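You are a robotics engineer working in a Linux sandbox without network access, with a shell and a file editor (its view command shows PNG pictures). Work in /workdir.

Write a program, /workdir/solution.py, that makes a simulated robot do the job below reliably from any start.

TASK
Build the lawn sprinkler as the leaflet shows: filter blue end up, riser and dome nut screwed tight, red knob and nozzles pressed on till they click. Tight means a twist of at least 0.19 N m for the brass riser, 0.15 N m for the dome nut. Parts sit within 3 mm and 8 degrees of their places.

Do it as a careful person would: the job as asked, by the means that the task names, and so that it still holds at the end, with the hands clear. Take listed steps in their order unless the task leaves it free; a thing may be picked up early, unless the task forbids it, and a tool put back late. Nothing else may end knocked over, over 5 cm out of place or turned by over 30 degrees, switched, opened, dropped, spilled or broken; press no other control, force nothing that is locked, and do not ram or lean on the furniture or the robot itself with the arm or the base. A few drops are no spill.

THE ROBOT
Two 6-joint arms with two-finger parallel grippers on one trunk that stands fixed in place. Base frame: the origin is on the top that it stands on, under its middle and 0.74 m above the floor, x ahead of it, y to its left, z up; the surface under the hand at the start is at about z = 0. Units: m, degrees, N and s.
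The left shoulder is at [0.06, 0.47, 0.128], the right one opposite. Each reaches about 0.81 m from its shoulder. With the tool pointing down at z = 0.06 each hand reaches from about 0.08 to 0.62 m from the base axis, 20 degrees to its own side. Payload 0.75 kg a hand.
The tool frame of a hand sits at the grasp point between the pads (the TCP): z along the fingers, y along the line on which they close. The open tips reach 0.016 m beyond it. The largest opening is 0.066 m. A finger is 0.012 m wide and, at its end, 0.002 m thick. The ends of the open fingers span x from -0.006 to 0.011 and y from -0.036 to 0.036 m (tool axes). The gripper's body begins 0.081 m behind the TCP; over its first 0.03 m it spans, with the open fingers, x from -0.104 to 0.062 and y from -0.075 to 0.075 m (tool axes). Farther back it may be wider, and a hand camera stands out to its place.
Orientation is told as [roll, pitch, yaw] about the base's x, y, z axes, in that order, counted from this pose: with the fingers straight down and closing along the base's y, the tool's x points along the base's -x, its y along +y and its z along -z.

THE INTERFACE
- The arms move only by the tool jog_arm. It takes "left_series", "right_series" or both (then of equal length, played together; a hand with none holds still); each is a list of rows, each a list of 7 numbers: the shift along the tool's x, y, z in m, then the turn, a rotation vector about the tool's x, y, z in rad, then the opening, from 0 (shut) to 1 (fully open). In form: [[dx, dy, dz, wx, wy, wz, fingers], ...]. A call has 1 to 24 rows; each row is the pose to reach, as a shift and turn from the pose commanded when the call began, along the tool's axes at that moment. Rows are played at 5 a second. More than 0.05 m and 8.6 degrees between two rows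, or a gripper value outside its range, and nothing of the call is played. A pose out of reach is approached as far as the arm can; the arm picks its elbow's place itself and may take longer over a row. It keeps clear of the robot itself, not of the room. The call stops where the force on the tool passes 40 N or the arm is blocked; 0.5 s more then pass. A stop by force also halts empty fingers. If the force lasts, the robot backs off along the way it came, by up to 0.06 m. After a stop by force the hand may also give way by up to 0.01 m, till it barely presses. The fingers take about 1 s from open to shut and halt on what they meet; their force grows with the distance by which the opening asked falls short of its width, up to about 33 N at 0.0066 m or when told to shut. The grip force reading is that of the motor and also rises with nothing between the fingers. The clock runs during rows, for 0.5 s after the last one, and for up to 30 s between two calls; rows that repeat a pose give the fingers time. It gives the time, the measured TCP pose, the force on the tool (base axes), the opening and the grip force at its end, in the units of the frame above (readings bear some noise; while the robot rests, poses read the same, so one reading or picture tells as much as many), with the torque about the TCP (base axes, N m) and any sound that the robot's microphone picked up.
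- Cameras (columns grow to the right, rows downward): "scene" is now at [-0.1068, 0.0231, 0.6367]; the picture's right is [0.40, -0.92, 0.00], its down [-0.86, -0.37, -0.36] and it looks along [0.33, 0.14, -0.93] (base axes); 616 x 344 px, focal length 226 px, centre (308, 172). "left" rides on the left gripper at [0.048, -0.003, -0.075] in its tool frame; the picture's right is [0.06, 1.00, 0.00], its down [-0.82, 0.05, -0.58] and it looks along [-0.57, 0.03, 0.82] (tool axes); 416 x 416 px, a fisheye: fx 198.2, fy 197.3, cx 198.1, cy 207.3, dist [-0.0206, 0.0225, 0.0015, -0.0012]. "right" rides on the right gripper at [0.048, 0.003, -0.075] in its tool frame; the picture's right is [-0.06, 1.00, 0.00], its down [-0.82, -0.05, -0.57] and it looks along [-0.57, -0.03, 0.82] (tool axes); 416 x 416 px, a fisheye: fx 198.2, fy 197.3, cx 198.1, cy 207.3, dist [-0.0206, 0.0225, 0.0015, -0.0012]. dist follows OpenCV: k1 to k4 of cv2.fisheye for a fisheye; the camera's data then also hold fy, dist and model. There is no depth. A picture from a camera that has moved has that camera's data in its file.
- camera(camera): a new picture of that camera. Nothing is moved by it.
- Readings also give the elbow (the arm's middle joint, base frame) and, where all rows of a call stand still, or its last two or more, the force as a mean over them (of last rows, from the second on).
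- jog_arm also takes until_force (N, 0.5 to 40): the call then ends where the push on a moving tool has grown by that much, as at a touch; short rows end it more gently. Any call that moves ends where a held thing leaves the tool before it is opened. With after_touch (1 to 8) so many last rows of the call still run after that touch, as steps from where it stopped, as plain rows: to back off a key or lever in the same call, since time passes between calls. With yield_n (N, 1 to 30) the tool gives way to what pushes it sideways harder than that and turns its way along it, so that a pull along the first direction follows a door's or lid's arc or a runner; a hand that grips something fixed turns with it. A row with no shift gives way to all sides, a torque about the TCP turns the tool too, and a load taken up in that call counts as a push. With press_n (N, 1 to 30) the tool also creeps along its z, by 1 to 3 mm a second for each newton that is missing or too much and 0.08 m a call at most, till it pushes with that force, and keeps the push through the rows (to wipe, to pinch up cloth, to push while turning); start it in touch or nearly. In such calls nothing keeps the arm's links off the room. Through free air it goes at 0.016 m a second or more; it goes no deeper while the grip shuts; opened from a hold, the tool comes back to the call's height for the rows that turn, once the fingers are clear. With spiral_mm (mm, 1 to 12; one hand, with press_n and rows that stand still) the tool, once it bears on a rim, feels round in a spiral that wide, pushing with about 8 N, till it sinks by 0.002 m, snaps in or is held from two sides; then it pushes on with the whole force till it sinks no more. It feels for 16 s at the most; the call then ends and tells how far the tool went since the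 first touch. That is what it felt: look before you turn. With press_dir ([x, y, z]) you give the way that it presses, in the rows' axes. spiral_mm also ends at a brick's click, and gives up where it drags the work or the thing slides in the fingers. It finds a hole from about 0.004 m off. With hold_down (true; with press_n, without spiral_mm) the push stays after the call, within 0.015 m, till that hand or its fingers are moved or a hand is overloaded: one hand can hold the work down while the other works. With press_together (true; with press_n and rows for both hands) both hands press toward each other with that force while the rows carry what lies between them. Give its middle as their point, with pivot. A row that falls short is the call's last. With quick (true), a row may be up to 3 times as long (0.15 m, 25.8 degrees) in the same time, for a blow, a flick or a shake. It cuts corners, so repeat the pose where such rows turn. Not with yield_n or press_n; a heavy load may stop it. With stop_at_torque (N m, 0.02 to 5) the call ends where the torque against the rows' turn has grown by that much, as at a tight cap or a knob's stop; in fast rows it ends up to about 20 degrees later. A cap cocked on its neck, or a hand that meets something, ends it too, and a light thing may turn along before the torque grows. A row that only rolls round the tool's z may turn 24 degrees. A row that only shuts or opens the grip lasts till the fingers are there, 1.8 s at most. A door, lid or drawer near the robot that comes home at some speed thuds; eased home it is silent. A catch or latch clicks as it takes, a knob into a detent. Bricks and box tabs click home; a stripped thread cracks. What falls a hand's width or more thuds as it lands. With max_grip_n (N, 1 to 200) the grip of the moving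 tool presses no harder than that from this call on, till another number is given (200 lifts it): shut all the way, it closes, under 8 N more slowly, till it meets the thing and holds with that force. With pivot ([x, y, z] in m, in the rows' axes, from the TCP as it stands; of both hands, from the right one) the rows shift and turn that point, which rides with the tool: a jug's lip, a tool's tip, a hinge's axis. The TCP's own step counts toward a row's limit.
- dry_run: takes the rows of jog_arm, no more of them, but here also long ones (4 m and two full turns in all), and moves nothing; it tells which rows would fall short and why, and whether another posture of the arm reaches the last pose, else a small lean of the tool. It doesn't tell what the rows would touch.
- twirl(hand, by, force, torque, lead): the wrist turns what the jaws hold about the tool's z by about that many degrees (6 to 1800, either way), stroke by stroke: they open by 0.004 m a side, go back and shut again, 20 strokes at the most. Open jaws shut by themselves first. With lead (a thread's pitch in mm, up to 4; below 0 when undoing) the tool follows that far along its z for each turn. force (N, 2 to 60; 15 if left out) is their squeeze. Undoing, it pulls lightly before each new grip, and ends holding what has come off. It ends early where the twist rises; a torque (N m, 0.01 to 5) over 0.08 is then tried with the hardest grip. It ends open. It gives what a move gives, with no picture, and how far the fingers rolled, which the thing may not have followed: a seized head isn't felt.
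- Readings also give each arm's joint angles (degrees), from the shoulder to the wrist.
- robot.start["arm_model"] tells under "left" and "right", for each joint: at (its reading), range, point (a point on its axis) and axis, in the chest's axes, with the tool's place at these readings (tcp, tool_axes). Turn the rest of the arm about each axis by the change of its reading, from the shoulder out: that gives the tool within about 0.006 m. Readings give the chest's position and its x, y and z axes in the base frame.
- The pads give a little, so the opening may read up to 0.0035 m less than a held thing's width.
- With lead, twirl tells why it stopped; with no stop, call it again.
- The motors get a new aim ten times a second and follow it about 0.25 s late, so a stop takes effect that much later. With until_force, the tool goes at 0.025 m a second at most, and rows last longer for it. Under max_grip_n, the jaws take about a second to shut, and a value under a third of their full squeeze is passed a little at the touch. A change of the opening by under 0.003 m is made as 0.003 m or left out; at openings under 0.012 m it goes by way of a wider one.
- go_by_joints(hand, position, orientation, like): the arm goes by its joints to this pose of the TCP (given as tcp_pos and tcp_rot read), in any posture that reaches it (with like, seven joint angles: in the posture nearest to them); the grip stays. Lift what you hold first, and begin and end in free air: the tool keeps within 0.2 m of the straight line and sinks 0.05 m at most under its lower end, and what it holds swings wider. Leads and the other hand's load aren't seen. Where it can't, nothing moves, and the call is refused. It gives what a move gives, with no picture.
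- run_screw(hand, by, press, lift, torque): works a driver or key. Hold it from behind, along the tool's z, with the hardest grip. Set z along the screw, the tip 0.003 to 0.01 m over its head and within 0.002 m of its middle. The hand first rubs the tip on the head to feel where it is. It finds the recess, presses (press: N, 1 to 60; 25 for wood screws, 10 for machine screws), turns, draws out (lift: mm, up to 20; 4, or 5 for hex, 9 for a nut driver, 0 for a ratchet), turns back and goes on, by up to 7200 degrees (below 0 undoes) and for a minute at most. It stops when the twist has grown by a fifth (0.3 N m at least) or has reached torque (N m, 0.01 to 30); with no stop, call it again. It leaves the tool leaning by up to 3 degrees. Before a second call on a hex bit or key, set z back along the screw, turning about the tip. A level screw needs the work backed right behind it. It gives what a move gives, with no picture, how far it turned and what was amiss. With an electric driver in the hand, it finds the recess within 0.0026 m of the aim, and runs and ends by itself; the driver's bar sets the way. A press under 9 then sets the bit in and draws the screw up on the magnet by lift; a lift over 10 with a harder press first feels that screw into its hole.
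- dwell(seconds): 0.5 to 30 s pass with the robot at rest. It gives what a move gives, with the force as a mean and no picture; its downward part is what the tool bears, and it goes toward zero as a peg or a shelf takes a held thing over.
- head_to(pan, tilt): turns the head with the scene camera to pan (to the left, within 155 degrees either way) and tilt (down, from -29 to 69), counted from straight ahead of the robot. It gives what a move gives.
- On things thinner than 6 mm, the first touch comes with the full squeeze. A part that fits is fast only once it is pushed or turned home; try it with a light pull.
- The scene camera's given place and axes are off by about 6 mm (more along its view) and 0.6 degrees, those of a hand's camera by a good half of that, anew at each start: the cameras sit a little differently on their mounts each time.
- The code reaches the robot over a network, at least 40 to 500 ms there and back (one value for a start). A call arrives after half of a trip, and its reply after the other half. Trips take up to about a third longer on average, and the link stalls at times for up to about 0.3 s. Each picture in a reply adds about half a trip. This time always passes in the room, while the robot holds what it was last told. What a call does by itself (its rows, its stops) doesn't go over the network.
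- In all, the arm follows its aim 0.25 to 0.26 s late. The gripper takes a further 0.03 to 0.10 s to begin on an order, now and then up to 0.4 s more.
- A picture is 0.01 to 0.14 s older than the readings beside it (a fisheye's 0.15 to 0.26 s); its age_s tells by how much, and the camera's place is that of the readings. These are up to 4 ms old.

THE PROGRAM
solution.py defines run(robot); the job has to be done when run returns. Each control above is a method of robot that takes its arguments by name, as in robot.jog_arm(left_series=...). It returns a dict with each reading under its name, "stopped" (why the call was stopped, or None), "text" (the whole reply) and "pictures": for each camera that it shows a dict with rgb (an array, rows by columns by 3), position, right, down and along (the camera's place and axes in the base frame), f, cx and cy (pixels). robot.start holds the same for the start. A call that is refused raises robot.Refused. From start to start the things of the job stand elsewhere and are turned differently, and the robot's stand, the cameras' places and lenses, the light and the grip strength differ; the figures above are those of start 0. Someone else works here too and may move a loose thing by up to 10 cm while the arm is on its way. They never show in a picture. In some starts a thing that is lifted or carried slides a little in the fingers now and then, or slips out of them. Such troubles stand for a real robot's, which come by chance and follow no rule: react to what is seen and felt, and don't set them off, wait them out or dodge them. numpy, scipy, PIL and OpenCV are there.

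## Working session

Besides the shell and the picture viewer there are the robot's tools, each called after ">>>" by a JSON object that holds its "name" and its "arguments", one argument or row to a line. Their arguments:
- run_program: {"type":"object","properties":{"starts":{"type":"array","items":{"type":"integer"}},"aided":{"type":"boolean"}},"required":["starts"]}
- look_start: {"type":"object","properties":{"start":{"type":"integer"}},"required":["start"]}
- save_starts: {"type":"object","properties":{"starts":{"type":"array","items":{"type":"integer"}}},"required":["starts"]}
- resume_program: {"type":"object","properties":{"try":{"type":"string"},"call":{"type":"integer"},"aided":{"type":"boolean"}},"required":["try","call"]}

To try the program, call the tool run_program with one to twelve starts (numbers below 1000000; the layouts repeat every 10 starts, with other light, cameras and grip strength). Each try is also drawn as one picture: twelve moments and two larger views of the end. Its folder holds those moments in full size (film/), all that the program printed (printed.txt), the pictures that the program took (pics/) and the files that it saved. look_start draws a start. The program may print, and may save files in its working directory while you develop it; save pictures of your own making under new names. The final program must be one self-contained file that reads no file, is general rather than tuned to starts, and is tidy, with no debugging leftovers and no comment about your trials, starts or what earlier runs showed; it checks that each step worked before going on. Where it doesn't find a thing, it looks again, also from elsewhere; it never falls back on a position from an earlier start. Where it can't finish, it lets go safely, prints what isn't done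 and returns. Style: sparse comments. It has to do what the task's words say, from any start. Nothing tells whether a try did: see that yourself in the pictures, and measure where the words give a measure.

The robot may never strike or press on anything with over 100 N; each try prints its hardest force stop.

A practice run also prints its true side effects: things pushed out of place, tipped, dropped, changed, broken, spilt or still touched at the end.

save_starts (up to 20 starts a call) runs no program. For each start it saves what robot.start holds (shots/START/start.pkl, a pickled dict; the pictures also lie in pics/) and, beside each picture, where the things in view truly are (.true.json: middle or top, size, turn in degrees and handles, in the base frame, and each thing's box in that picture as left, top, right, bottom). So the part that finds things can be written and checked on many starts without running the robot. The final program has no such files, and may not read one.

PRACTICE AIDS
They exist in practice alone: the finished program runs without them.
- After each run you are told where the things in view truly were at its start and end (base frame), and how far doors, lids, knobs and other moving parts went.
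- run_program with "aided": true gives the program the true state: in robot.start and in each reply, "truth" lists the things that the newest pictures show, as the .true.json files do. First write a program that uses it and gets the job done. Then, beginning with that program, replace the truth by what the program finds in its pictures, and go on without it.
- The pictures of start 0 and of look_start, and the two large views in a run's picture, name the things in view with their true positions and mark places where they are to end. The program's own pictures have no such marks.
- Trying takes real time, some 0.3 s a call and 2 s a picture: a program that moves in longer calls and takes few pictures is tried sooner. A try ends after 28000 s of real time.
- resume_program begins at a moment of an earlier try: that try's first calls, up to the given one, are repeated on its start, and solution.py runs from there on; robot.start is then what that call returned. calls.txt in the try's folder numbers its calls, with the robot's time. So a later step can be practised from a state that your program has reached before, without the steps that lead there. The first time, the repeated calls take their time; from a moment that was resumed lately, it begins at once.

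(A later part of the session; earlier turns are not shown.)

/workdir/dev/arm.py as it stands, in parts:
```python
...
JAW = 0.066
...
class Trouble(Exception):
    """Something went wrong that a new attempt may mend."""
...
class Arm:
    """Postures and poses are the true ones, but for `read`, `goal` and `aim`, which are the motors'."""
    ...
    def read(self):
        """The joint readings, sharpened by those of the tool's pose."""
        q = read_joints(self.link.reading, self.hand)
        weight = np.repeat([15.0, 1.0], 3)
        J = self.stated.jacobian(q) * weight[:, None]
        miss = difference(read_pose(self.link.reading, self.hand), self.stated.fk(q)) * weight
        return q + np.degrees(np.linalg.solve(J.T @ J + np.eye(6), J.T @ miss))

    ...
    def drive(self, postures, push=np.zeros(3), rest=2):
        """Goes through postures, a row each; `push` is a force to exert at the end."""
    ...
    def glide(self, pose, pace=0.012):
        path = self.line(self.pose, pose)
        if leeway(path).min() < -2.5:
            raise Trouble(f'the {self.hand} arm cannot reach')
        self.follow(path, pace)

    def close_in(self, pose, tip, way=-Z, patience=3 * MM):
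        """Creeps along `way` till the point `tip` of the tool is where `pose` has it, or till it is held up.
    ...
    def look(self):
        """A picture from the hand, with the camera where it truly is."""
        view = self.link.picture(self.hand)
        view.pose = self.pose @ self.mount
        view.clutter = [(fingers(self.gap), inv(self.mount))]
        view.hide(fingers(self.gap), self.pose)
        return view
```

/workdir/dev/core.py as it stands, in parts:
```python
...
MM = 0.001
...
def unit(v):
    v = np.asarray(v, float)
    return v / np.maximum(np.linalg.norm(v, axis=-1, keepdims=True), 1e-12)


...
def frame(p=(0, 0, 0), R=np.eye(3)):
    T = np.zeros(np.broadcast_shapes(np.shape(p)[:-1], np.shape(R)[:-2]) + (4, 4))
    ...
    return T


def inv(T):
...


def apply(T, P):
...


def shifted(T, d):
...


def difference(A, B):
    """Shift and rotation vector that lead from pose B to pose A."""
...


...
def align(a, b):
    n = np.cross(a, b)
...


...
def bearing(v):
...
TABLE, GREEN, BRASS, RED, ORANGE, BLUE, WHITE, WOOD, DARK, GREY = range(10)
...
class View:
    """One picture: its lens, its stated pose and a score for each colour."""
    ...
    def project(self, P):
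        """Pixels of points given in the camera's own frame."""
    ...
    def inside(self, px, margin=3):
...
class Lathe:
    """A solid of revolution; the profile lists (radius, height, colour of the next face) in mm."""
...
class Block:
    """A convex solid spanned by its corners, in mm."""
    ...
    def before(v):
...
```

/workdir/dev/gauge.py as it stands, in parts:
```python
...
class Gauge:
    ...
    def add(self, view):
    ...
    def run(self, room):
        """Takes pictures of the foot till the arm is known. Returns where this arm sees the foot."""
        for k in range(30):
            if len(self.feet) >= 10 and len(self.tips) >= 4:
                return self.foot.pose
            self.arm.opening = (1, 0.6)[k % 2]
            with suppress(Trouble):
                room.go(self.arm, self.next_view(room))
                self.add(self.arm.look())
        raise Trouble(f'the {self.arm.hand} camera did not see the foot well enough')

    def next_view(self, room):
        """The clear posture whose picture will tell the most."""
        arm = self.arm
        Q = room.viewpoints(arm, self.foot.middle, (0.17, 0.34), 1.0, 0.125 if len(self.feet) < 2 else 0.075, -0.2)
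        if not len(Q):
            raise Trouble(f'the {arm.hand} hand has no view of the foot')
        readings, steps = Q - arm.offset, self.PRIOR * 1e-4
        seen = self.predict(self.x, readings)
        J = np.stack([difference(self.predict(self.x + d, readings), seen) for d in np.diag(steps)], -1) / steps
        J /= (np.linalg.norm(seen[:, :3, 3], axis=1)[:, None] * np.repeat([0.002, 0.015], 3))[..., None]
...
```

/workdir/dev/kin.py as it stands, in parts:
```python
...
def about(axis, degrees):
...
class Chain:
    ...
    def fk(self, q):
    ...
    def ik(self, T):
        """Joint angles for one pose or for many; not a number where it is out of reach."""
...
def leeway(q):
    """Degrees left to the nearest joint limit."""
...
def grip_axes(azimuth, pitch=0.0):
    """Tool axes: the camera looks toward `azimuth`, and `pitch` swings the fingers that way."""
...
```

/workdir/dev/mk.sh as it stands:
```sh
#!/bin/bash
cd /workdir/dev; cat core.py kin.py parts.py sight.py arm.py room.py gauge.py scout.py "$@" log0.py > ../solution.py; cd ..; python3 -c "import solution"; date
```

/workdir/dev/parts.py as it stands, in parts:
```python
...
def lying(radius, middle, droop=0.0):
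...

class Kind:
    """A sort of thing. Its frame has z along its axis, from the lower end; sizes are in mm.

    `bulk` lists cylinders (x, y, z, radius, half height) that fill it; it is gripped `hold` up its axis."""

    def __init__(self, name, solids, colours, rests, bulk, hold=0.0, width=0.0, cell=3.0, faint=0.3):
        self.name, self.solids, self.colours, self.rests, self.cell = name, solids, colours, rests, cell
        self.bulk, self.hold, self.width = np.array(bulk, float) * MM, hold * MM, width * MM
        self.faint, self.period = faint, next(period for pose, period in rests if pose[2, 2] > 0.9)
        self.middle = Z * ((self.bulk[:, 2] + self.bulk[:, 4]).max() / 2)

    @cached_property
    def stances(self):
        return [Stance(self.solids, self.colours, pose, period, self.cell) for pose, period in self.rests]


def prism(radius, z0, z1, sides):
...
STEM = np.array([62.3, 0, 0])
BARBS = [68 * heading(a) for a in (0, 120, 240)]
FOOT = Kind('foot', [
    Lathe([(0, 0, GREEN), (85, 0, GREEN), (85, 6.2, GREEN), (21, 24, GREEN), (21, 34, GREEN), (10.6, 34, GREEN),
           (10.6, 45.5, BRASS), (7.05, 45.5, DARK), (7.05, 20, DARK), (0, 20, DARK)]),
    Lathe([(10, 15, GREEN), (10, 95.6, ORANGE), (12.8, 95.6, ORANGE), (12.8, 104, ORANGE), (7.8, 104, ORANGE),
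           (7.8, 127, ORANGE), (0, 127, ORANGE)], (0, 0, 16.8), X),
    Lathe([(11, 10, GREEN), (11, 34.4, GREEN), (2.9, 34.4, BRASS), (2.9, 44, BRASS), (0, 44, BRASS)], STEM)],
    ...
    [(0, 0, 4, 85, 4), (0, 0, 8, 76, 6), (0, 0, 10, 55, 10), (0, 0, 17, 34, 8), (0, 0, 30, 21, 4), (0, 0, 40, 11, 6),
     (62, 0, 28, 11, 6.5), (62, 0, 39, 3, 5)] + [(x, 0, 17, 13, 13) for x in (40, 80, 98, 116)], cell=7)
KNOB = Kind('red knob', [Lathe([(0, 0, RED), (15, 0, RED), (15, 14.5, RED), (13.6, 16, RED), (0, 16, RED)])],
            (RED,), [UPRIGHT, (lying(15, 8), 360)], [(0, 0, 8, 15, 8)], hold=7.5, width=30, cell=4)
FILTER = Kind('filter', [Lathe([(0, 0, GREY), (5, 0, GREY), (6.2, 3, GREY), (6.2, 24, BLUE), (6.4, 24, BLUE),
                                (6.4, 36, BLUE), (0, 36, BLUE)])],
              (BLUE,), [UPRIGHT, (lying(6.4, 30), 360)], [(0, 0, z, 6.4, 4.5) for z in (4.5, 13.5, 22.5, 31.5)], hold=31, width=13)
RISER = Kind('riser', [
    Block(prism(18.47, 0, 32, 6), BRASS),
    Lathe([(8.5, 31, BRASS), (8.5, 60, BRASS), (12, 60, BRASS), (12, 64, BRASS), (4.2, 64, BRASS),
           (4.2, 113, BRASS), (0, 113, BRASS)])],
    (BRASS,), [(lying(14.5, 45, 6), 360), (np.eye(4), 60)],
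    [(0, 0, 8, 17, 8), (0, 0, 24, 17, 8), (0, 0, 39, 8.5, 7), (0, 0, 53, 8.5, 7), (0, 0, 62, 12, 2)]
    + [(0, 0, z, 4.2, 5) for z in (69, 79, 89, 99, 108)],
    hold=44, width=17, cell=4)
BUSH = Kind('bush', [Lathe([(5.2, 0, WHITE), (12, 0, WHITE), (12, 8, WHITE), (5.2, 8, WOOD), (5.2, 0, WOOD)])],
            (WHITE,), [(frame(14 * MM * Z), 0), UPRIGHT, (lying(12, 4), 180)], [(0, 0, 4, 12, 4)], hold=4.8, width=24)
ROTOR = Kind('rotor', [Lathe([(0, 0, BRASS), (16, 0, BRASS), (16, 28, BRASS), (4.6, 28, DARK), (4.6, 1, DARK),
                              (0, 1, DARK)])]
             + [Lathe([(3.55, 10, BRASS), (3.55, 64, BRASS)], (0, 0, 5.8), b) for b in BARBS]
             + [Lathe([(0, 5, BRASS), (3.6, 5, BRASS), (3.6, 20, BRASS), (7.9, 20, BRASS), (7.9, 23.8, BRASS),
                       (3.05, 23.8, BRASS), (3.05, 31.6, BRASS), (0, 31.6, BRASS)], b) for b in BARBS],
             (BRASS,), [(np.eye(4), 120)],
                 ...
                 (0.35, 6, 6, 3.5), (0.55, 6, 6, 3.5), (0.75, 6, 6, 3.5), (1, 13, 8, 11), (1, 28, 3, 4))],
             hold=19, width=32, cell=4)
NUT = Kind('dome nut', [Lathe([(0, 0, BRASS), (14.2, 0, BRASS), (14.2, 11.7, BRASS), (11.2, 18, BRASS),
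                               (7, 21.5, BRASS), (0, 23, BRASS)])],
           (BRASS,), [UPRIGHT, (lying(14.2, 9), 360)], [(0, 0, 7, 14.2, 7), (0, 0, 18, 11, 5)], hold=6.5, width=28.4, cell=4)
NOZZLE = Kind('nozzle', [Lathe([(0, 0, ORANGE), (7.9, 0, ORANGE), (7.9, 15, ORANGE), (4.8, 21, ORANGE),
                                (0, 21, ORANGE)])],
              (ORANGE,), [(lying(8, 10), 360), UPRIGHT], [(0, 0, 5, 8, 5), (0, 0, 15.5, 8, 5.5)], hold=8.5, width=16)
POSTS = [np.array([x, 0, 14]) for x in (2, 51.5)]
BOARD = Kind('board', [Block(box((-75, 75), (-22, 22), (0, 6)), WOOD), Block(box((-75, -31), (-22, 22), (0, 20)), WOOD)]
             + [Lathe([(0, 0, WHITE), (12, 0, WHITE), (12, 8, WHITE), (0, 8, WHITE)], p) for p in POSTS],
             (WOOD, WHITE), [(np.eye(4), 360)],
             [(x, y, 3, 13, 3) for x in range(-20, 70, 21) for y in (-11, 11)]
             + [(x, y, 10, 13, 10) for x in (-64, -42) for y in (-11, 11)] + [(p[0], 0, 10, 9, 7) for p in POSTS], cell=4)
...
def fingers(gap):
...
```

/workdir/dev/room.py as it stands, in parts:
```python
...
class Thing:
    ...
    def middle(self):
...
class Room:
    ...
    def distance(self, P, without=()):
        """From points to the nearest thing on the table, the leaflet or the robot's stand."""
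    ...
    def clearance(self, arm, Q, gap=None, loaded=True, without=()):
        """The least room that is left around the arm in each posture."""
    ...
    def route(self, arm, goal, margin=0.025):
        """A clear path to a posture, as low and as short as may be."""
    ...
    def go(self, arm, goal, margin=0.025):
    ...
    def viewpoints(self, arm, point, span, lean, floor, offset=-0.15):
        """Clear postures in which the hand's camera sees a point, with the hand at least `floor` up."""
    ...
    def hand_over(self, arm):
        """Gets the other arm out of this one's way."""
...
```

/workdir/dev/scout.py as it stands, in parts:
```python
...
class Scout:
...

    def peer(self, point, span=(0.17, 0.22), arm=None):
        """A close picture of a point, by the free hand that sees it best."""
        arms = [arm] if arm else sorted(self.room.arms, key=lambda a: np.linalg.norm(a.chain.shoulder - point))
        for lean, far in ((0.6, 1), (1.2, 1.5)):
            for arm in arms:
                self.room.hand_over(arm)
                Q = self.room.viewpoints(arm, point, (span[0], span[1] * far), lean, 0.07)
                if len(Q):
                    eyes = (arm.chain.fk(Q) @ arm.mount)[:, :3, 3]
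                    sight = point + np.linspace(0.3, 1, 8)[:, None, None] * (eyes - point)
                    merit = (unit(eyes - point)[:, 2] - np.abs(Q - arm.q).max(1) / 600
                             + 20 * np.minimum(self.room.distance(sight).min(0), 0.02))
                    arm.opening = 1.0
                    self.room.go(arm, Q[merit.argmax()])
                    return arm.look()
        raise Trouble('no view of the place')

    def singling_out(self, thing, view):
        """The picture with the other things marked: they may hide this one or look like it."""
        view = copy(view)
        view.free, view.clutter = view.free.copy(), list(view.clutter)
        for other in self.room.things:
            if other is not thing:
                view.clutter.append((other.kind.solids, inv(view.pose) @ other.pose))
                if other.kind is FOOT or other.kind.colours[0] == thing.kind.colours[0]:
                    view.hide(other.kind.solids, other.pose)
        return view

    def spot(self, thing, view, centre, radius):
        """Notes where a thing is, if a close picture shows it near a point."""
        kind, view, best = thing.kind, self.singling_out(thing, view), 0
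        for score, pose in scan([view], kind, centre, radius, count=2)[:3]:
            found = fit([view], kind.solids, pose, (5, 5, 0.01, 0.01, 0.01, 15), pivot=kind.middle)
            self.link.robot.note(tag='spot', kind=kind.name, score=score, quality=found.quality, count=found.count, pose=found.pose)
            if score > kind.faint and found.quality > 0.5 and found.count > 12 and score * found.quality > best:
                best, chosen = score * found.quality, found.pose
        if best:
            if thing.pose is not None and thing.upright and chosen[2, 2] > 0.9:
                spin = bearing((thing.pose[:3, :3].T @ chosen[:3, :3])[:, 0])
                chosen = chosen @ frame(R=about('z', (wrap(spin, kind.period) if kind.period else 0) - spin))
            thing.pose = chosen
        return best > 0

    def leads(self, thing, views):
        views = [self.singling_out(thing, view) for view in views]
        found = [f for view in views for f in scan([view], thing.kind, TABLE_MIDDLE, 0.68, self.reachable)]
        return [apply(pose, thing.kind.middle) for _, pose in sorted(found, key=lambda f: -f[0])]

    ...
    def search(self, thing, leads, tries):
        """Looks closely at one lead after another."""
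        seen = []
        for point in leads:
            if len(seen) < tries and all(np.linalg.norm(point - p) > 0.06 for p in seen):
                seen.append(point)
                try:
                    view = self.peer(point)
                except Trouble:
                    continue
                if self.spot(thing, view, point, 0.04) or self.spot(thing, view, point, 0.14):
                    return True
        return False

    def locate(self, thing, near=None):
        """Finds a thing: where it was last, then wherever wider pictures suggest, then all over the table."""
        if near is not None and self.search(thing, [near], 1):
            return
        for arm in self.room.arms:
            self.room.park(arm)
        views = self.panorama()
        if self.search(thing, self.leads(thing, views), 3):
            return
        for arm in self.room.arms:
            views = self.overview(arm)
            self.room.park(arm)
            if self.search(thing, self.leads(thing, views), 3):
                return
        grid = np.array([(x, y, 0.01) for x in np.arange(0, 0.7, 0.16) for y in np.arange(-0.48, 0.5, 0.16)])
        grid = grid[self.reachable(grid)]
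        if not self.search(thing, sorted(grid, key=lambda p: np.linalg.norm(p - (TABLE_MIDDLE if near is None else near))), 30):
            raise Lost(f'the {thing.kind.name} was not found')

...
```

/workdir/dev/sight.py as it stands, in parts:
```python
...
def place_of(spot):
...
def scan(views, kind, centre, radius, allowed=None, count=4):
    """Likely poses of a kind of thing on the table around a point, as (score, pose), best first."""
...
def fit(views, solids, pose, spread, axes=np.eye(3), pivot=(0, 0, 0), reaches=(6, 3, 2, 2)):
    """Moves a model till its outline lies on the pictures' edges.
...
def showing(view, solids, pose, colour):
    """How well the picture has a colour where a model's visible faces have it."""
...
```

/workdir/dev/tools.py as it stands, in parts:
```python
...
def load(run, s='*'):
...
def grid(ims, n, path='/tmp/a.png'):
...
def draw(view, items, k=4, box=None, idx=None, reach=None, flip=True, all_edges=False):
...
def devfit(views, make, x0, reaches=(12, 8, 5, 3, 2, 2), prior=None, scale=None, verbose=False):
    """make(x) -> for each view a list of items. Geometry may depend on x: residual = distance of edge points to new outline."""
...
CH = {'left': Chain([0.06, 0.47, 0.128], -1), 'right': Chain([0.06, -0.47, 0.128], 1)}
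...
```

```bash
cd /workdir/dev; export PYTHONPATH=$PYTHONPATH:.; cat >> tools.py <<'E'
KINDS = {k.name: k for k in (FOOT, KNOB, FILTER, RISER, BUSH, ROTOR, NUT, NOZZLE, BOARD)}
class FakeLink:
    def __init__(s, L): s.reading = L[0][2]; s.robot = s; s.L = L
    def note(s, **k): pass
def state(L, name=None):
    return [kw for n, kw, r in L if n == 'note' and kw.get('tag') == 'state' and name in (None, kw['name'])][-1]
def arms_of(L, st=None):
    st = st or state(L); link = FakeLink(L); out = {}
    for hand, d in zip(('left', 'right'), st['arms']):
        a = Arm.__new__(Arm); side = 1 if hand == 'left' else -1
        a.link, a.hand, a.stated = link, hand, CH[hand]; a.chain = Chain(d['shoulder'], -side); a.offset, a.mount, a.load, a.opening = d['offset'], d['mount'], None, 1.0
        out[hand] = a
    return out
def view_at(L, arms, i):
    """The hand view of log entry i (a camera call)."""
    a = arms[L[i][1]['camera']]
    a.link.reading = next(r for n, kw, r in L[i::-1] if n not in ('note', 'camera'))
    a.link.picture = lambda c: View(L[i][2]['pictures'][c])
    v = a.look(); v.tool = a.pose; v.gap = a.gap
    return v
def crop(view, point, half, k, items=None, reach=None):
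    c = view.project(apply(inv(view.pose), point)).round().astype(int)
    c = np.clip(c, half, 416 - half)
    return draw(view, items or [], k, (c[0] - half, c[1] - half, c[0] + half, c[1] + half), idx=[0] if items else [], reach=reach)
E
python3 - <<'E'
from tools import *
ims = []; stats = {}
for s in (10, 11, 14, 13):
    L = load(18, s); A = arms_of(L); cam = None; seen = set()
    for i, (n, kw, r) in enumerate(L):
        if n == 'camera': cam = i
        if n == 'note' and kw['tag'] == 'spot':
            stats.setdefault(kw['kind'], []).append(f"{kw['score']:.2f}/{kw['quality']:.2f}{'u' if kw['pose'][2,2]>.9 else 'l'}")
            if kw['kind'] in ('filter', 'riser') and cam not in seen:
                seen.add(cam); v = view_at(L, A, cam); K = KINDS[kw['kind']]
                half, k = (25, 6) if K is FILTER else (75, 2)
                ims.append(crop(v, apply(kw['pose'], K.middle), half, k))
for k, v in stats.items(): print(k, ' '.join(v))
grid(ims[0::2] + ims[1::2], 4)
E
```

```text
rotor 1.00/0.88u 0.35/0.31u 1.00/0.83u 0.41/0.15u 0.99/0.88u 0.44/0.71u 0.98/0.89u 0.40/0.28u
riser 0.71/0.68l 0.46/0.25u 0.46/0.17l 0.86/0.63l 0.75/0.55l 0.63/0.30u 0.89/0.71l 0.78/0.29u 0.60/0.43l 0.90/0.59l 0.79/0.38u 0.57/0.30l
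red knob 1.00/1.00u 0.93/0.38l 0.52/0.41l 1.00/1.00u 0.93/0.33l 0.51/0.34l 1.00/1.00u 0.92/0.41l 0.52/0.36l 1.00/1.00u 0.92/0.40l 0.51/0.41l
dome nut 0.97/0.89u 0.92/0.55l 0.97/0.89u 0.93/0.59l 0.57/0.59l 0.95/0.96u 0.92/0.59l 0.53/0.57l 0.96/0.98u 0.92/0.56l
nozzle 1.00/0.67l 0.96/0.50u 1.00/0.99l 0.96/0.53u 0.44/0.99l 1.00/0.99l 0.92/0.68u 1.00/1.00l 0.97/0.57u 1.00/0.99l 0.94/0.63u 0.40/0.70l 1.00/0.98l 0.90/0.66u 0.47/0.68l 1.00/0.99l 0.97/0.56u 1.00/0.96l 0.96/0.55u 0.37/0.67l 1.00/0.97l 0.95/0.48u 0.37/0.49u 1.00/0.99l 0.96/0.53u 1.00/1.00l 0.93/0.72u 0.38/0.32l 1.00/0.98l 0.96/0.61u 0.44/0.97l
filter 1.00/0.73u 1.00/0.32l 1.00/1.00u 1.00/0.37l 1.00/0.50l 0.99/0.75u 0.14/0.14l 1.00/1.00u 1.00/0.42l
board 0.81/0.93u 0.59/0.93u 0.86/0.96u 0.47/0.28u 0.77/0.93u 0.47/0.34u 0.73/0.80u 0.46/0.34u
```

View /tmp/a.png

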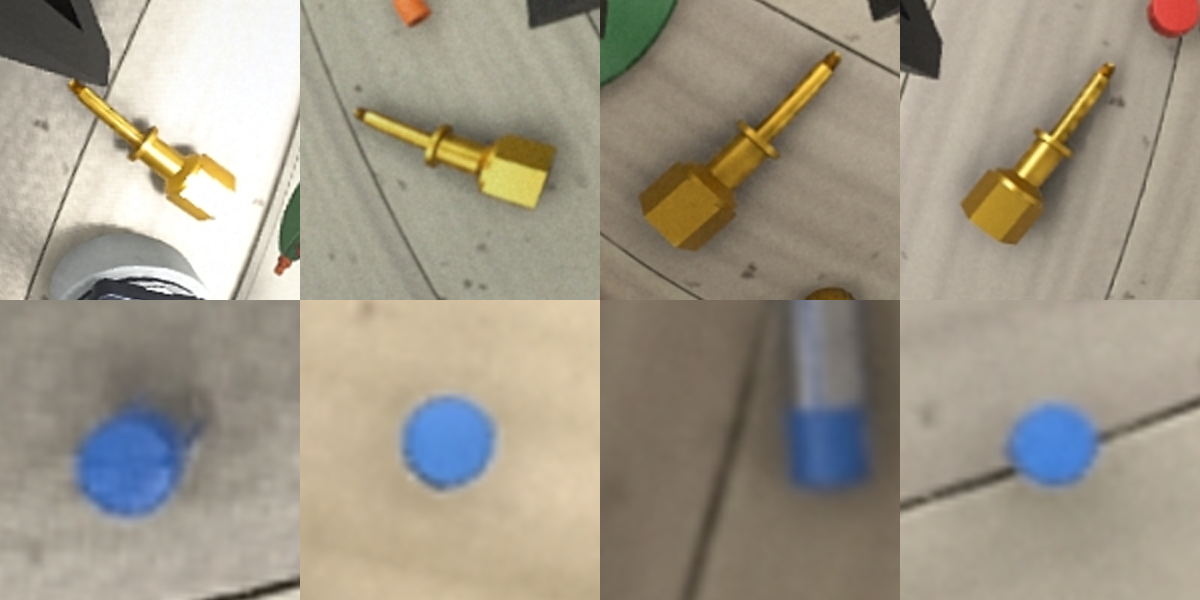

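```bash
cd /workdir/dev; export PYTHONPATH=$PYTHONPATH:.; cat > /tmp/r1.py <<'E'
from tools import *
V = []; P0 = []; own = []
for j, s in enumerate((11, 14, 13)):
    L = load(18, s); A = arms_of(L); st = state(L)
    pose = [t['pose'] for t in st['things'] if t['kind'] == 'riser'][0]; P0.append(pose)
    c = []
    for i, (n, kw, r) in enumerate(L):
        if n == 'camera' and kw['camera'] != 'scene':
            v = view_at(L, A, i); p = apply(inv(v.pose), apply(pose, [(0, 0, 0), (0, 0, 0.113)]))
            if np.linalg.norm(p.mean(0)) < 0.27 and v.inside(v.project(p), 12).all() and showing(v, RISER.solids, pose, BRASS) > 0.6: c.append((np.linalg.norm(p.mean(0)), i, v))
    for d, i, v in sorted(c, key=lambda c: c[0])[:4]: V.append(v); own.append(j)
print(own)
names = 'R h hc rb zc0 zc1 rc rs zs rt zt droop ax'.split()
def solids(x):
    R, h, hc, rb, z0, z1, rc, rs, zs, rt, zt = x[:11]
    return [Block(prism(R, 0, h, 6), BRASS), Lathe([(14, h - 0.1, BRASS), (rb, hc, BRASS), (rb, z0, BRASS), (rc, z0, BRASS), (rc, z1, BRASS), (rs, z1, BRASS), (rs, zs, BRASS), (rt, zs, BRASS), (rt, zt, BRASS), (0, zt, BRASS)])]
def make(x):
    S = solids(x); out = []
    for k, (v, j) in enumerate(zip(V, own)):
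        e = x[13 + 3 * k:16 + 3 * k]
        T = P0[j] @ inv(lying(14.5, 45, 6)) @ place_of([e[0] * MM, e[1] * MM, e[2]]) @ lying(x[12], 45, x[11])
        out.append([(S, inv(v.pose) @ T)] + v.clutter)
    return out
x0 = np.r_[18.47, 28, 32, 8.5, 60, 64, 12, 4.5, 106, 3.5, 113, 6, 12.5, np.zeros(3 * len(V))]
import tools
def make1(x): return [[it[0]] + [([copy_(s) for s in c[0]], c[1]) for c in it[1:]] for it in make(x)]
def copy_(s):
    s = copy(s); s.traced = False; return s
x, sd, m = devfit(V, make1, x0, reaches=(5, 3, 2, 2))
print(dict(zip(names, zip(x.round(2).tolist(), sd.round(2).tolist()))), m)
M = make1(x)
grid([crop(v, apply(v.pose @ it[0][1], [0, 0, 0.056]), 70, 3, it) for v, it in list(zip(V, M))][:6], 3)
E
python3 /tmp/r1.py
```

```text
[0, 0, 0, 0, 1, 1, 1, 1, 2, 2]
{'R': (17.96, 0.21), 'h': (25.94, 0.34), 'hc': (33.83, 0.53), 'rb': (8.16, 0.11), 'zc0': (55.6, 0.61), 'zc1': (58.93, 0.64), 'rc': (11.75, 0.16), 'rs': (4.19, 0.07), 'zs': (101.52, 1.13), 'rt': (3.53, 0.12), 'zt': (109.12, 1.19), 'droop': (4.85, 0.35), 'ax': (17.92, 1.89)} 0.23326559562821747
```

View /tmp/a.png

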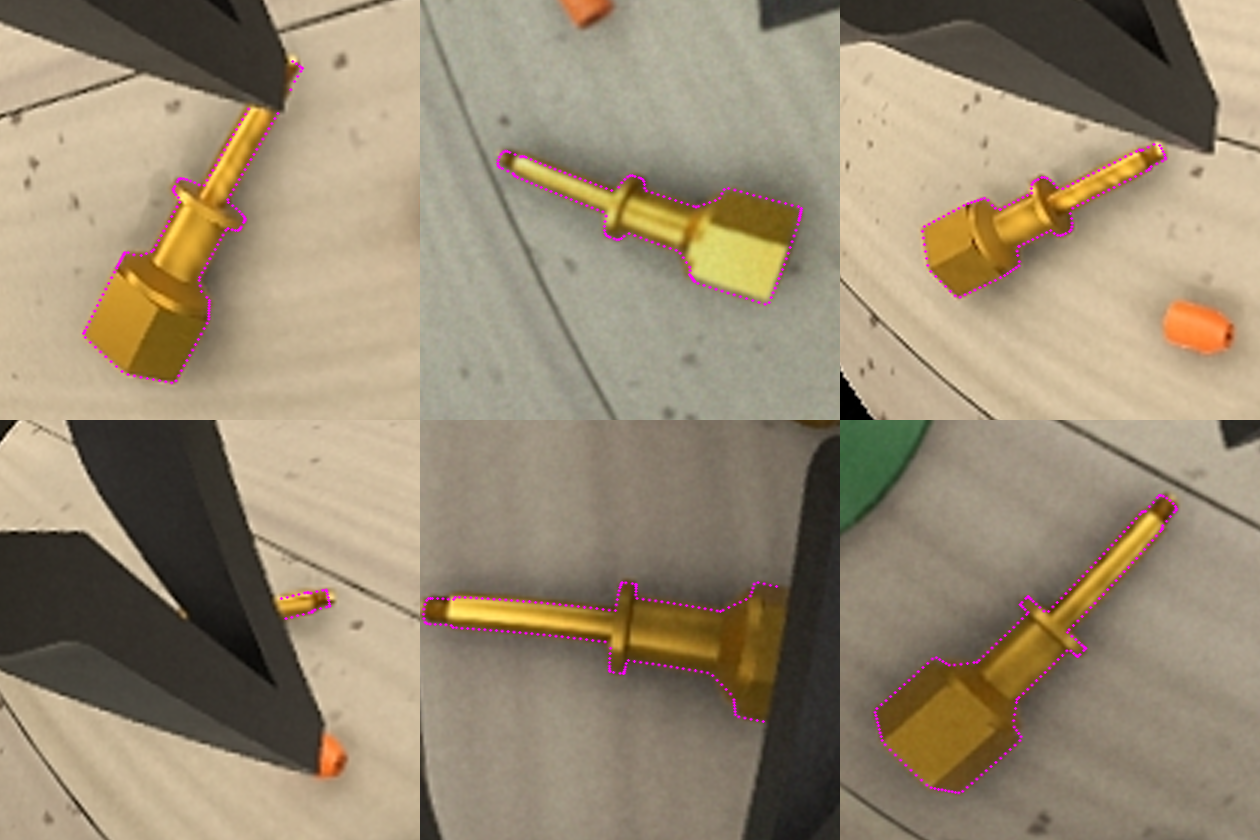

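```bash
cd /workdir/dev; export PYTHONPATH=$PYTHONPATH:.; python3 - <<'E'
s = open('parts.py').read()
a = s.index("class Kind:"); b = s.index("    @cached_property")
s = s[:a] + '''class Hold:
    """A way of pinching a thing: how far up its axis, how wide it is there, how far the hand may lean from it."""

    def __init__(self, height, width, lean, azimuths=range(0, 360, 10), centred=False):
        self.height, self.width, self.azimuths = height * MM, width * MM, np.array(azimuths, float)
        self.pitches = np.arange(-lean, lean + 1, 5.0)
        self.pinch = np.array([0 if centred else 2.7, 0, 13]) * MM

    def tool(self, pitch, azimuth):
        """The tool's pose in the thing's frame."""
        R, a = grip_axes(azimuth, pitch), np.radians(pitch)
        height = np.maximum(self.height, (1.5 + 3 * np.cos(a) + 5.3 * np.abs(np.sin(a))) * MM * (np.abs(pitch) < 60))
        return frame(height[..., None] * Z - R @ self.pinch, R)


class Kind:
    """A sort of thing. Its frame has z along its axis, from the lower end; sizes are in mm.

    `bulk` lists cylinders (x, y, z, radius, half height) that fill it. It is moved about in the hold `carry`
    and fitted in the hold `final`."""

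    def __init__(self, name, solids, colours, rests, bulk, carry=None, final=None, squeeze=200, cell=3.0, faint=0.45):
        self.name, self.solids, self.colours, self.rests, self.cell = name, solids, colours, rests, cell
        self.bulk, self.carry, self.final, self.squeeze = np.array(bulk, float) * MM, carry, final, squeeze
        self.faint, self.period = faint, next(period for pose, period in rests if pose[2, 2] > 0.9)
        self.middle = Z * ((self.bulk[:, 2] + self.bulk[:, 4]).max() / 2)

''' + s[b:]
s = s.replace("hold=7.5, width=30, cell=4)", "Hold(7.5, 30, 135), Hold(7.5, 30, 25), cell=4)")
s = s.replace("for z in (4.5, 13.5, 22.5, 31.5)], hold=31, width=13)", "for z in (4.5, 13.5, 22.5, 31.5)],\n              Hold(30.5, 13, 135), Hold(31.5, 13, 25), squeeze=14)")
a = s.index("RISER = "); b = s.index("BUSH = ")
s = s[:a] + '''RISER = Kind('riser', [
    Block(prism(18.47, 0, 26, 6), BRASS),
    Lathe([(15.5, 25, BRASS), (15.5, 30, BRASS), (8.4, 34.7, BRASS), (8.4, 57, BRASS), (12, 57, BRASS),
           (12, 60.5, BRASS), (4.3, 60.5, BRASS), (4.3, 104.5, BRASS), (3.6, 104.5, BRASS), (3.6, 111, BRASS),
           (2, 113, BRASS), (0, 113, BRASS)])],
    (BRASS,), [(lying(14.1, 45, 6), 360), (np.eye(4), 60)],
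    [(0, 0, 7, 17, 7), (0, 0, 22, 17, 8), (0, 0, 37, 8.5, 7), (0, 0, 51, 8.5, 7), (0, 0, 59, 12, 2)]
    + [(0, 0, z, 4.3, 5) for z in (67, 77, 87, 97, 108)],
    Hold(18, 36, 100, range(0, 360, 30)), Hold(22.5, 32, 0, range(30, 360, 60), True), cell=4)
''' + s[b:]
s = s.replace("hold=4.8, width=24)", "\n            Hold(4.8, 24, 135), Hold(4.8, 24, 20), faint=0.12)").replace("hold=19, width=32, cell=4)", "Hold(19, 32, 45), Hold(19, 32, 25), cell=4)")
s = s.replace("hold=6.5, width=28.4, cell=4)", "\n           Hold(6.5, 28.4, 135), Hold(6.5, 28.4, 0, centred=True), cell=4)").replace("hold=8.5, width=16)", "\n              Hold(8.5, 16, 135), Hold(8.5, 16, 25))")
s = s.replace("for x in (40, 80, 98, 116)], cell=7)", "for x in (40, 80, 98, 116)],\n    Hold(41, 21, 45), cell=7)").replace(", \n", ",\n")
open('parts.py', 'w').write(s)

s = open('scout.py').read()
a = s.index("    def peer("); b = s.index("    def singling_out")
s = s[:a] + '''    def peer(self, point, before=None):
        """A close, slanting picture of a point, from another side than the picture `before`."""
        for lean, far in ((0.7, 0.21), (1.2, 0.33)):
            for arm in sorted(self.room.arms, key=lambda a: np.linalg.norm(a.chain.shoulder - point)):
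                self.room.hand_over(arm)
                Q = self.room.viewpoints(arm, point, (0.17, far), lean, 0.07)
                if len(Q):
                    eyes = (arm.chain.fk(Q) @ arm.mount)[:, :3, 3]
                    sight, slant = point + np.linspace(0.3, 1, 8)[:, None, None] * (eyes - point), unit(eyes - point)
                    merit = (20 * np.minimum(self.room.distance(sight).min(0), 0.02)
                             - 2 * np.abs(slant[:, 2] - 0.85) - np.abs(Q - arm.q).max(1) / 600)
                    if before:
                        merit += np.minimum(np.linalg.norm(slant - unit(before.pose[:3, 3] - point), axis=1), 0.7)
                    arm.opening = 1.0
                    self.room.go(arm, Q[merit.argmax()])
                    return arm.look()
        raise Trouble('no view of the place')

''' + s[b:]
a = s.index("    def spot("); b = s.index("    def leads")
s = s[:a] + '''    def spot(self, thing, views, centre, radius):
        """The pose in which close pictures show a thing near a point, or None."""
        kind, views, best, chosen = thing.kind, [self.singling_out(thing, view) for view in views], 0, None
        for score, pose in scan(views, kind, centre, radius, count=2)[:4]:
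            found = fit(views, kind.solids, pose, (5, 5, 0.5, 0.01, 0.01, 15), pivot=kind.middle)
            self.link.robot.note(tag='spot', kind=kind.name, score=score, quality=found.quality, count=found.count, pose=found.pose)
            if score > kind.faint and found.quality > 0.5 and found.count > 12 and score * found.quality > best:
                best, chosen = score * found.quality, found.pose
        return chosen

    def refresh(self, thing, view):
        """Measures a thing that should be where it was. Tells whether it is."""
        kind, view = thing.kind, self.singling_out(thing, view)
        for reaches in ((4, 3, 2, 2), (12, 8, 5, 3, 2, 2)):
            found = fit([view], kind.solids, thing.pose, (6, 6, 0.5, 0.01, 0.01, 12), pivot=kind.middle, reaches=reaches)
            shown = showing(view, kind.solids, found.pose, kind.colours[0])
            self.link.robot.note(tag='refresh', kind=kind.name, shown=shown, quality=found.quality, count=found.count, pose=found.pose, was=thing.pose)
            if found.quality > 0.7 - 0.025 * len(reaches) and shown > 0.5:
                thing.pose = found.pose
                return True
        return False

''' + s[b:]
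a = s.index("                try:\n                    view = self.peer(point)"); b = s.index("    def locate")
s = s[:a] + '''                with suppress(Trouble):
                    view = self.peer(point)
                    pose = self.spot(thing, [view], point, 0.04)
                    pose = self.spot(thing, [view], point, 0.14) if pose is None else pose
                    if pose is not None:
                        point = apply(pose, thing.kind.middle)
                        second = self.peer(point, view)
                        pose = self.spot(thing, [view, second], point, 0.04)
                        if pose is not None:
                            thing.pose = pose
                            return True
        return False

''' + s[b:]
open('scout.py', 'w').write(s)
E
cat > hands.py <<'E'


# ---------------------------------------------------------------- picking up and setting down

BACK, LIFT, SPARE = frame(-0.045 * Z), 0.035 * Z, 0.015
HEADINGS = np.arange(0, 360, 20.0)
Grip = namedtuple('Grip', 'cost arm hold pitch azimuth')


def strain(arm, *poses):
    """How awkward it is for an arm to go through tool poses; infinite where it can't."""
    Q = arm.chain.ik(np.stack(poses))
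    free, lean = leeway(Q).min(0), np.degrees(np.arccos(np.clip(-poses[0][..., 2, 2], -1, 1)))
    cost = 5 / (np.maximum(free, 0) + 2) + (lean / 45) ** 2 + (Q[0, ..., 3] / 100) ** 2
    return np.where((free > 1.5) & (lean < 68) & (np.abs(Q - Q[0]).max((0, -1)) < 35), cost, np.inf)


def visit(T):
    return T, T @ BACK, shifted(T, LIFT)


def carrying(arm, pose, axes):
    """The tool pose, turned nearly like `axes`, that puts the held thing's axis and lower end where `pose` has them."""
    R = align(axes @ arm.grasp[:3, 2], pose[:3, 2]) @ axes
    return frame(pose[:3, 3] - R @ arm.grasp[:3, 3], R)


class Handler:
    def __init__(self, link, room, scout):
        self.link, self.room, self.scout, self.doubt = link, room, scout, 0.0
        known = [t.middle[:2] for t in room.things] + [arm.chain.shoulder[:2] for arm in room.arms]
        self.table = ConvexHull(known).equations

    def price(self, arm, thing, hold, poses):
        """Strain and crowding for each of many ways, given as the tool poses that they go through."""
        cost = strain(arm, *poses)
        ok = np.isfinite(cost)
        if ok.any():
            room = np.min([self.room.clearance(arm, arm.chain.ik(T[ok]), hold.width + SPARE, False, [thing])
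                           for T in poses], 0)
            cost[ok] += np.where(room > 0.003, 0.004 / np.clip(room, 0.003, 0.015), np.inf)
        return cost + self.doubt * self.room.random.uniform(size=cost.shape)

    def grips(self, thing, pose, hold, route=visit):
        """The best grip on a thing at `pose` for each arm and pitch."""
        pitch, azimuth = np.meshgrid(hold.pitches, hold.azimuths, indexing='ij')
        found = {}
        for arm in self.room.arms:
            costs = self.price(arm, thing, hold, route(pose @ hold.tool(pitch, azimuth)))
            for p, row in zip(hold.pitches, costs):
                if np.isfinite(row.min()):
                    found[arm, p] = Grip(row.min(), arm, hold, p, hold.azimuths[row.argmin()])
        return found

    def free_spots(self, thing):
        line = np.arange(-0.6, 0.7, 0.04)
        spots = np.stack(np.meshgrid(line, line, [0.0]), -1).reshape(-1, 3)
        spots = spots[(spots[:, :2] @ self.table[:, :2].T + self.table[:, 2]).max(1) < -0.03]
        reach = np.hypot(thing.kind.bulk[:, 0], thing.kind.bulk[:, 1]).max() + 1.2 * thing.kind.middle[2]
        return spots[self.room.distance(spots + 0.003 * Z, [thing]) > reach + 0.04]

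    def relay(self, thing, fittings):
        """A way to set a thing down where it is better to take: (cost, grip, pose, tool axes), or None."""
        kind, spots = thing.kind, self.free_spots(thing)
        picks = self.grips(thing, thing.pose, kind.carry)
        places = frame(spots[:, None], about('z', HEADINGS))
        way = np.linalg.norm(spots - thing.middle, axis=1)[:, None]

        def tool(hold, pitch):
            return hold.tool(pitch, hold.azimuths[0] if hold is kind.final else 180.0 * (pitch < 0))

        stances = [(places, np.min([strain(arm, *visit(places @ tool(kind.final, pitch))).min(1, keepdims=True) + grip.cost
                                    for (arm, pitch), grip in fittings.items()], 0))]
        for poses in [places @ pose for pose, _ in kind.rests if abs(pose[2, 2]) < 0.5 and not thing.upright]:
            stances.append((poses, 5 + np.min([strain(arm, *visit(poses @ tool(kind.carry, pitch)))
                                               for arm in self.room.arms for pitch in (45.0, -45.0)], 0)))
        options = []
        for poses, onward in stances:
            for (arm, pitch), grip in picks.items():
                T = poses @ tool(kind.carry, pitch)
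                if -T[0, 0, 2, 2] > 0.45:
                    cost = (grip.cost + strain(arm, *visit(T)) + onward + way
                            + self.doubt * self.room.random.uniform(size=way.shape)).ravel()
                    options += [(cost[k], grip, poses.reshape(-1, 4, 4)[k], T.reshape(-1, 4, 4)[k])
                                for k in np.argsort(cost)[:30] if np.isfinite(cost[k])]
        for cost, grip, pose, T in sorted(options, key=lambda option: option[0])[:300]:
            if self.price(grip.arm, thing, kind.carry, visit(T[None]))[0] < np.inf and (
                    pose[2, 2] < 0.9 or self.grips(thing, pose, kind.final).keys() & fittings.keys()):
                return cost, grip, pose, T[:3, :3]
        return None

    def fetch(self, thing, fittings):
        """Gets a thing into a hand in one of the grips in which it can be fitted, and returns that grip."""
        for _ in range(4):
            picks = self.grips(thing, thing.pose, thing.kind.final) if thing.upright else {}
            cost, key = min([(picks[k].cost + fittings[k].cost, k) for k in picks.keys() & fittings.keys()],
                            key=lambda option: option[0], default=(np.inf, None))
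            relay = self.relay(thing, fittings) if cost > min(f.cost for f in fittings.values()) + 2 else None
            if relay and relay[0] < cost - 0.5 + 1.5 * thing.upright:
                self.pick(thing, relay[1])
                self.set_down(relay[1], *relay[2:])
            elif key:
                self.pick(thing, picks[key])
                return fittings[key]
            else:
                break
        raise Trouble(f'no grip on the {thing.kind.name} was found')

    def take(self, thing, grip):
        """Shuts a hand on a thing."""
        arm, hold, tool = grip.arm, grip.hold, grip.hold.tool(grip.pitch, grip.azimuth)
        print('take', thing.kind.name, arm.hand, grip.pitch, round(grip.cost, 1), end='; ')
        self.room.hand_over(arm)
        arm.opening = (hold.width + SPARE) / JAW
        self.room.go(arm, arm.chain.ik(thing.pose @ tool @ BACK))
        planned = thing.pose @ tool
        if not self.scout.refresh(thing, arm.look()):
            raise Trouble(f'the {thing.kind.name} is not where it was')
        T = thing.pose @ tool
        if np.linalg.norm(difference(T, planned) / np.repeat([0.006, 0.15], 3)) > 1:
            if self.price(arm, thing, hold, visit(T[None]))[0] == np.inf:
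                raise Trouble(f'the {thing.kind.name} has moved')
            arm.glide(T @ BACK)
        arm.glide(T @ frame(-0.018 * Z))
        self.link.robot.note(tag='pregrasp', kind=thing.kind.name, pose=thing.pose)
        if not self.scout.refresh(thing, arm.look()):
            arm.glide(T @ BACK)
            raise Trouble(f'the {thing.kind.name} is not where it was')
        T = thing.pose @ tool
        arm.glide(T @ frame(-0.005 * Z))
        if arm.close_in(T, hold.pinch, T[:3, 2]) > 2.5 * MM:
            arm.glide(T @ BACK)
            raise Trouble(f'the fingers met something beside the {thing.kind.name}')
        arm.grasp = inv(arm.pose) @ thing.pose
        arm.grasp[:3, :3] = align(arm.grasp[:3, 2], arm.grasp[:3, 2] * [1, 0, 1]) @ arm.grasp[:3, :3]
        arm.grasp[1, 3] = 0
        arm.grip(0, max_grip_n=thing.kind.squeeze)
        arm.load, arm.hold = thing, hold
        self.check_grip(arm)

    def check_grip(self, arm):
        if not -7 * MM < arm.gap - arm.hold.width < 3 * MM:
            raise Trouble(f'the {arm.load.kind.name} is not in the fingers')

    def pick(self, thing, grip):
        self.take(thing, grip)
        grip.arm.glide(shifted(grip.arm.pose, LIFT), 0.008)
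        self.check_grip(grip.arm)

    def measure_load(self, arm, view):
        """Finds how the held thing sits in the fingers."""
        self.check_grip(arm)
        thing, tool = arm.load, arm.pose
        view, pivot = self.scout.singling_out(thing, view), arm.hold.height * Z
        found = fit([view], thing.kind.solids, tool @ arm.grasp, (4, 0.4, 4, 0.7, 10, 3), tool[:3, :3], pivot, (9, 6, 3, 2, 2))
        near = fit([view], thing.kind.solids, tool @ arm.grasp, (1, 0.4, 0.8, 0.7, 1.5, 3), tool[:3, :3], pivot, (4, 3, 2, 2))
        self.link.robot.note(tag='inhand', kind=thing.kind.name, was=arm.grasp, wide=inv(tool) @ found.pose, near=inv(tool) @ near.pose,
                             quality=(found.quality, near.quality), count=found.count, tool=tool)
        slip = difference(found.pose @ frame(pivot), near.pose @ frame(pivot)) / np.repeat([0.002, 0.08], 3)
        if np.linalg.norm(slip) < 1 or near.quality > found.quality:
            found = near
        if found.quality < 0.4:
            raise Trouble(f'the {thing.kind.name} is not seen in the fingers')
        arm.grasp = inv(tool) @ found.pose

    def let_go(self, arm):
        arm.load.pose = arm.pose @ arm.grasp
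        arm.load = None
        arm.grip(arm.hold.width + SPARE - 0.003)

    def set_down(self, grip, pose, axes):
        arm, thing = grip.arm, grip.arm.load
        print('set', (pose[:2, 3] * 100).round(), 'up' * bool(pose[2, 2] > 0.9), end='; ')
        self.room.go(arm, arm.chain.ik(shifted(carrying(arm, pose, axes), LIFT)))
        self.measure_load(arm, arm.look())
        T = carrying(arm, pose, axes)
        arm.glide(shifted(T, 0.007 * Z))
        arm.close_in(shifted(T, -2 * MM * Z), arm.hold.pinch, patience=1.5 * MM)
        self.let_go(arm)
        thing.pose = frame(pose[:3, 3] + (thing.pose[:3, 3] - pose[:3, 3]) * [1, 1, 0],
                           align(thing.pose[:3, 2], pose[:3, 2]) @ thing.pose[:3, :3] if thing.upright else pose[:3, :3])
        arm.glide(arm.pose @ BACK, 0.008)
E
cat > job.py <<'E'


# ---------------------------------------------------------------- the job

# `seat` is the part's place and `top` the height of what it goes on, both in the frame of its base.
Step = namedtuple('Step', 'kind base seat top landmark finish')
STEPS = [Step(KNOB, FOOT, STEM + 35 * Z, 44, FOOT.solids[2:], 'press'),
         Step(FILTER, FOOT, 20 * Z, 45.5, [NIPPLE], 'lay'),
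         Step(RISER, FOOT, 34 * Z, 56, [NIPPLE], 'screw'),
         Step(BUSH, RISER, 60.5 * Z, 113, RISER.solids, 'lay'),
         Step(ROTOR, RISER, 68.5 * Z, 113, RISER.solids, 'lay'),
         Step(BUSH, RISER, 96.5 * Z, 113, RISER.solids, 'lay'),
         Step(NUT, RISER, 104.5 * Z, 113, RISER.solids, 'screw')] + [
    Step(NOZZLE, ROTOR, barb + 23.8 * Z, 31.6, [solid], 'press') for barb, solid in zip(BARBS, ROTOR.solids[4:])]


class Job:
    def __init__(self, link, room, scout):
        self.link, self.room, self.scout = link, room, scout
        self.hands, self.foot = Handler(link, room, scout), room.things[0]

    def base(self, step):
        return next(t for t in self.room.things if t.kind is step.base)

    def seat(self, step):
        return frame(apply(self.base(step).pose, step.seat * MM))

    def hover(self, step, T):
        """Over the seat and a little aside, so that the camera sees past the held part."""
        aside = unit(T[..., :3, 0] * [1, 1, 0]) * (step.kind.final.width / 2 + 0.011)
        return shifted(T, (step.top - step.seat[2] + 14) * MM * Z - aside)

    def move_foot(self, pose):
        change = pose @ inv(self.foot.pose)
        for thing in self.room.things:
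            if thing is self.foot or thing.seat is not None:
                thing.pose = change @ thing.pose

    def sight_seat(self, step, view):
        """Where the seat is in a picture taken from just over it."""
        found = fit([self.scout.singling_out(self.foot, view)], FOOT.solids, self.foot.pose, (6, 6, 0.7, 0.3, 0.3, 10), reaches=(10, 6, 3, 2, 2))
        self.link.robot.note(tag='foot', quality=found.quality, count=found.count, pose=found.pose, was=self.foot.pose)
        if found.quality < 0.55:
            raise Trouble('the foot is not where it was')
        self.move_foot(place_of([*found.pose[:2, 3], bearing(found.pose[:3, 0])]))
        base = self.base(step)
        view = self.scout.singling_out(base, view)
        mouth = np.r_[step.seat[:2], step.top] * MM
        found = fit([view], step.landmark, base.pose, (2, 2, 0.5, 0.3, 0.3, 0.01), pivot=mouth, reaches=(5, 3, 2, 2))
        self.link.robot.note(tag='mark', quality=found.quality, count=found.count, pose=found.pose, was=base.pose, kind=step.kind.name)
        if found.quality < 0.5:
            raise Trouble(f'the place for the {step.kind.name} is not seen')
        return frame(apply(found.pose, mouth) - (step.top - step.seat[2]) * MM * Z)

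    def present(self, step, thing):
        """Holds a part just over its seat. Returns the arm and the tool pose that seats the part."""
        fittings = self.hands.grips(thing, self.seat(step), step.kind.final, lambda T: (T, self.hover(step, T)))
        if not fittings:
            raise Trouble(f'no hand can fit the {step.kind.name}')
        grip = self.hands.fetch(thing, fittings)
        arm, axes = grip.arm, grip_axes(grip.azimuth, grip.pitch)
        self.room.go(arm, arm.chain.ik(self.hover(step, carrying(arm, self.seat(step), axes))), 0.015)
        view = arm.look()
        self.hands.measure_load(arm, view)
        thing.pose = arm.pose @ arm.grasp
        T = carrying(arm, self.sight_seat(step, view), axes)
        arm.glide(shifted(T, (step.top - step.seat[2] + 12) * MM * Z), 0.008)
        return arm, T

    def press(self, arm, T, step):
        clicks, tip = self.link.clicks, arm.grasp[:3, 3]
        for force in (6, 12, 18, 24, 30):
            arm.drive([arm.q], -force * Z, 3)
            print(force, ((apply(arm.pose, tip) - apply(T, tip)) / MM).round(1), self.link.reading[arm.hand + '_wrist_force'], end=' ')
            if self.link.clicks > clicks:
                print('click')
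                break
        arm.drive([arm.q])
E
python3 - <<'E'
s = open('/workdir/dev/parts.py').read()
s = s.replace("KNOB = Kind(", "NIPPLE = Lathe([(10.6, 34, GREEN), (10.6, 34.1, BRASS), (10.6, 45.5, BRASS), (7.05, 45.5, DARK), (7.05, 20, DARK), (0, 20, DARK)])\nKNOB = Kind(")
s = s.replace("(21, 34, GREEN), (10.6, 34, GREEN),", "(21, 34, GREEN), (10.6, 34, BRASS),")
open('/workdir/dev/parts.py', 'w').write(s)
E
grep -n "Lathe(\[(0, 0, GREEN)" -A2 parts.py; git -C /workdir status 2>/dev/null | head -1
```

```text
87:    Lathe([(0, 0, GREEN), (85, 0, GREEN), (85, 6.2, GREEN), (21, 24, GREEN), (21, 34, GREEN), (10.6, 34, BRASS),
88-           (10.6, 45.5, BRASS), (7.05, 45.5, DARK), (7.05, 20, DARK), (0, 20, DARK)]),
89-    Lathe([(10, 15, GREEN), (10, 95.6, ORANGE), (12.8, 95.6, ORANGE), (12.8, 104, ORANGE), (7.8, 104, ORANGE),
```

```bash
cd /workdir/dev; export PYTHONPATH=$PYTHONPATH:.; python3 - <<'E'
from tools import *
ims = []
for s in (11, 13, 14):
    L = load(18, s); A = arms_of(L); F = state(L)['things'][0]['pose']; c = []
    for i, (n, kw, r) in enumerate(L):
        if n == 'camera' and kw['camera'] != 'scene':
            v = view_at(L, A, i); p = apply(inv(v.pose), apply(F, [0.03, 0, 0.04]))
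            if v.inside(v.project(p), 50) and showing(v, FOOT.solids, F, GREEN) > 0.8: c.append((np.linalg.norm(p), i, v))
    v = min(c, key=lambda c: c[0])[2]
    ims.append(crop(v, apply(F, [0.03, 0, 0.035]), 55, 4))
grid(ims, 3)
E
```

```text
(no output)
```

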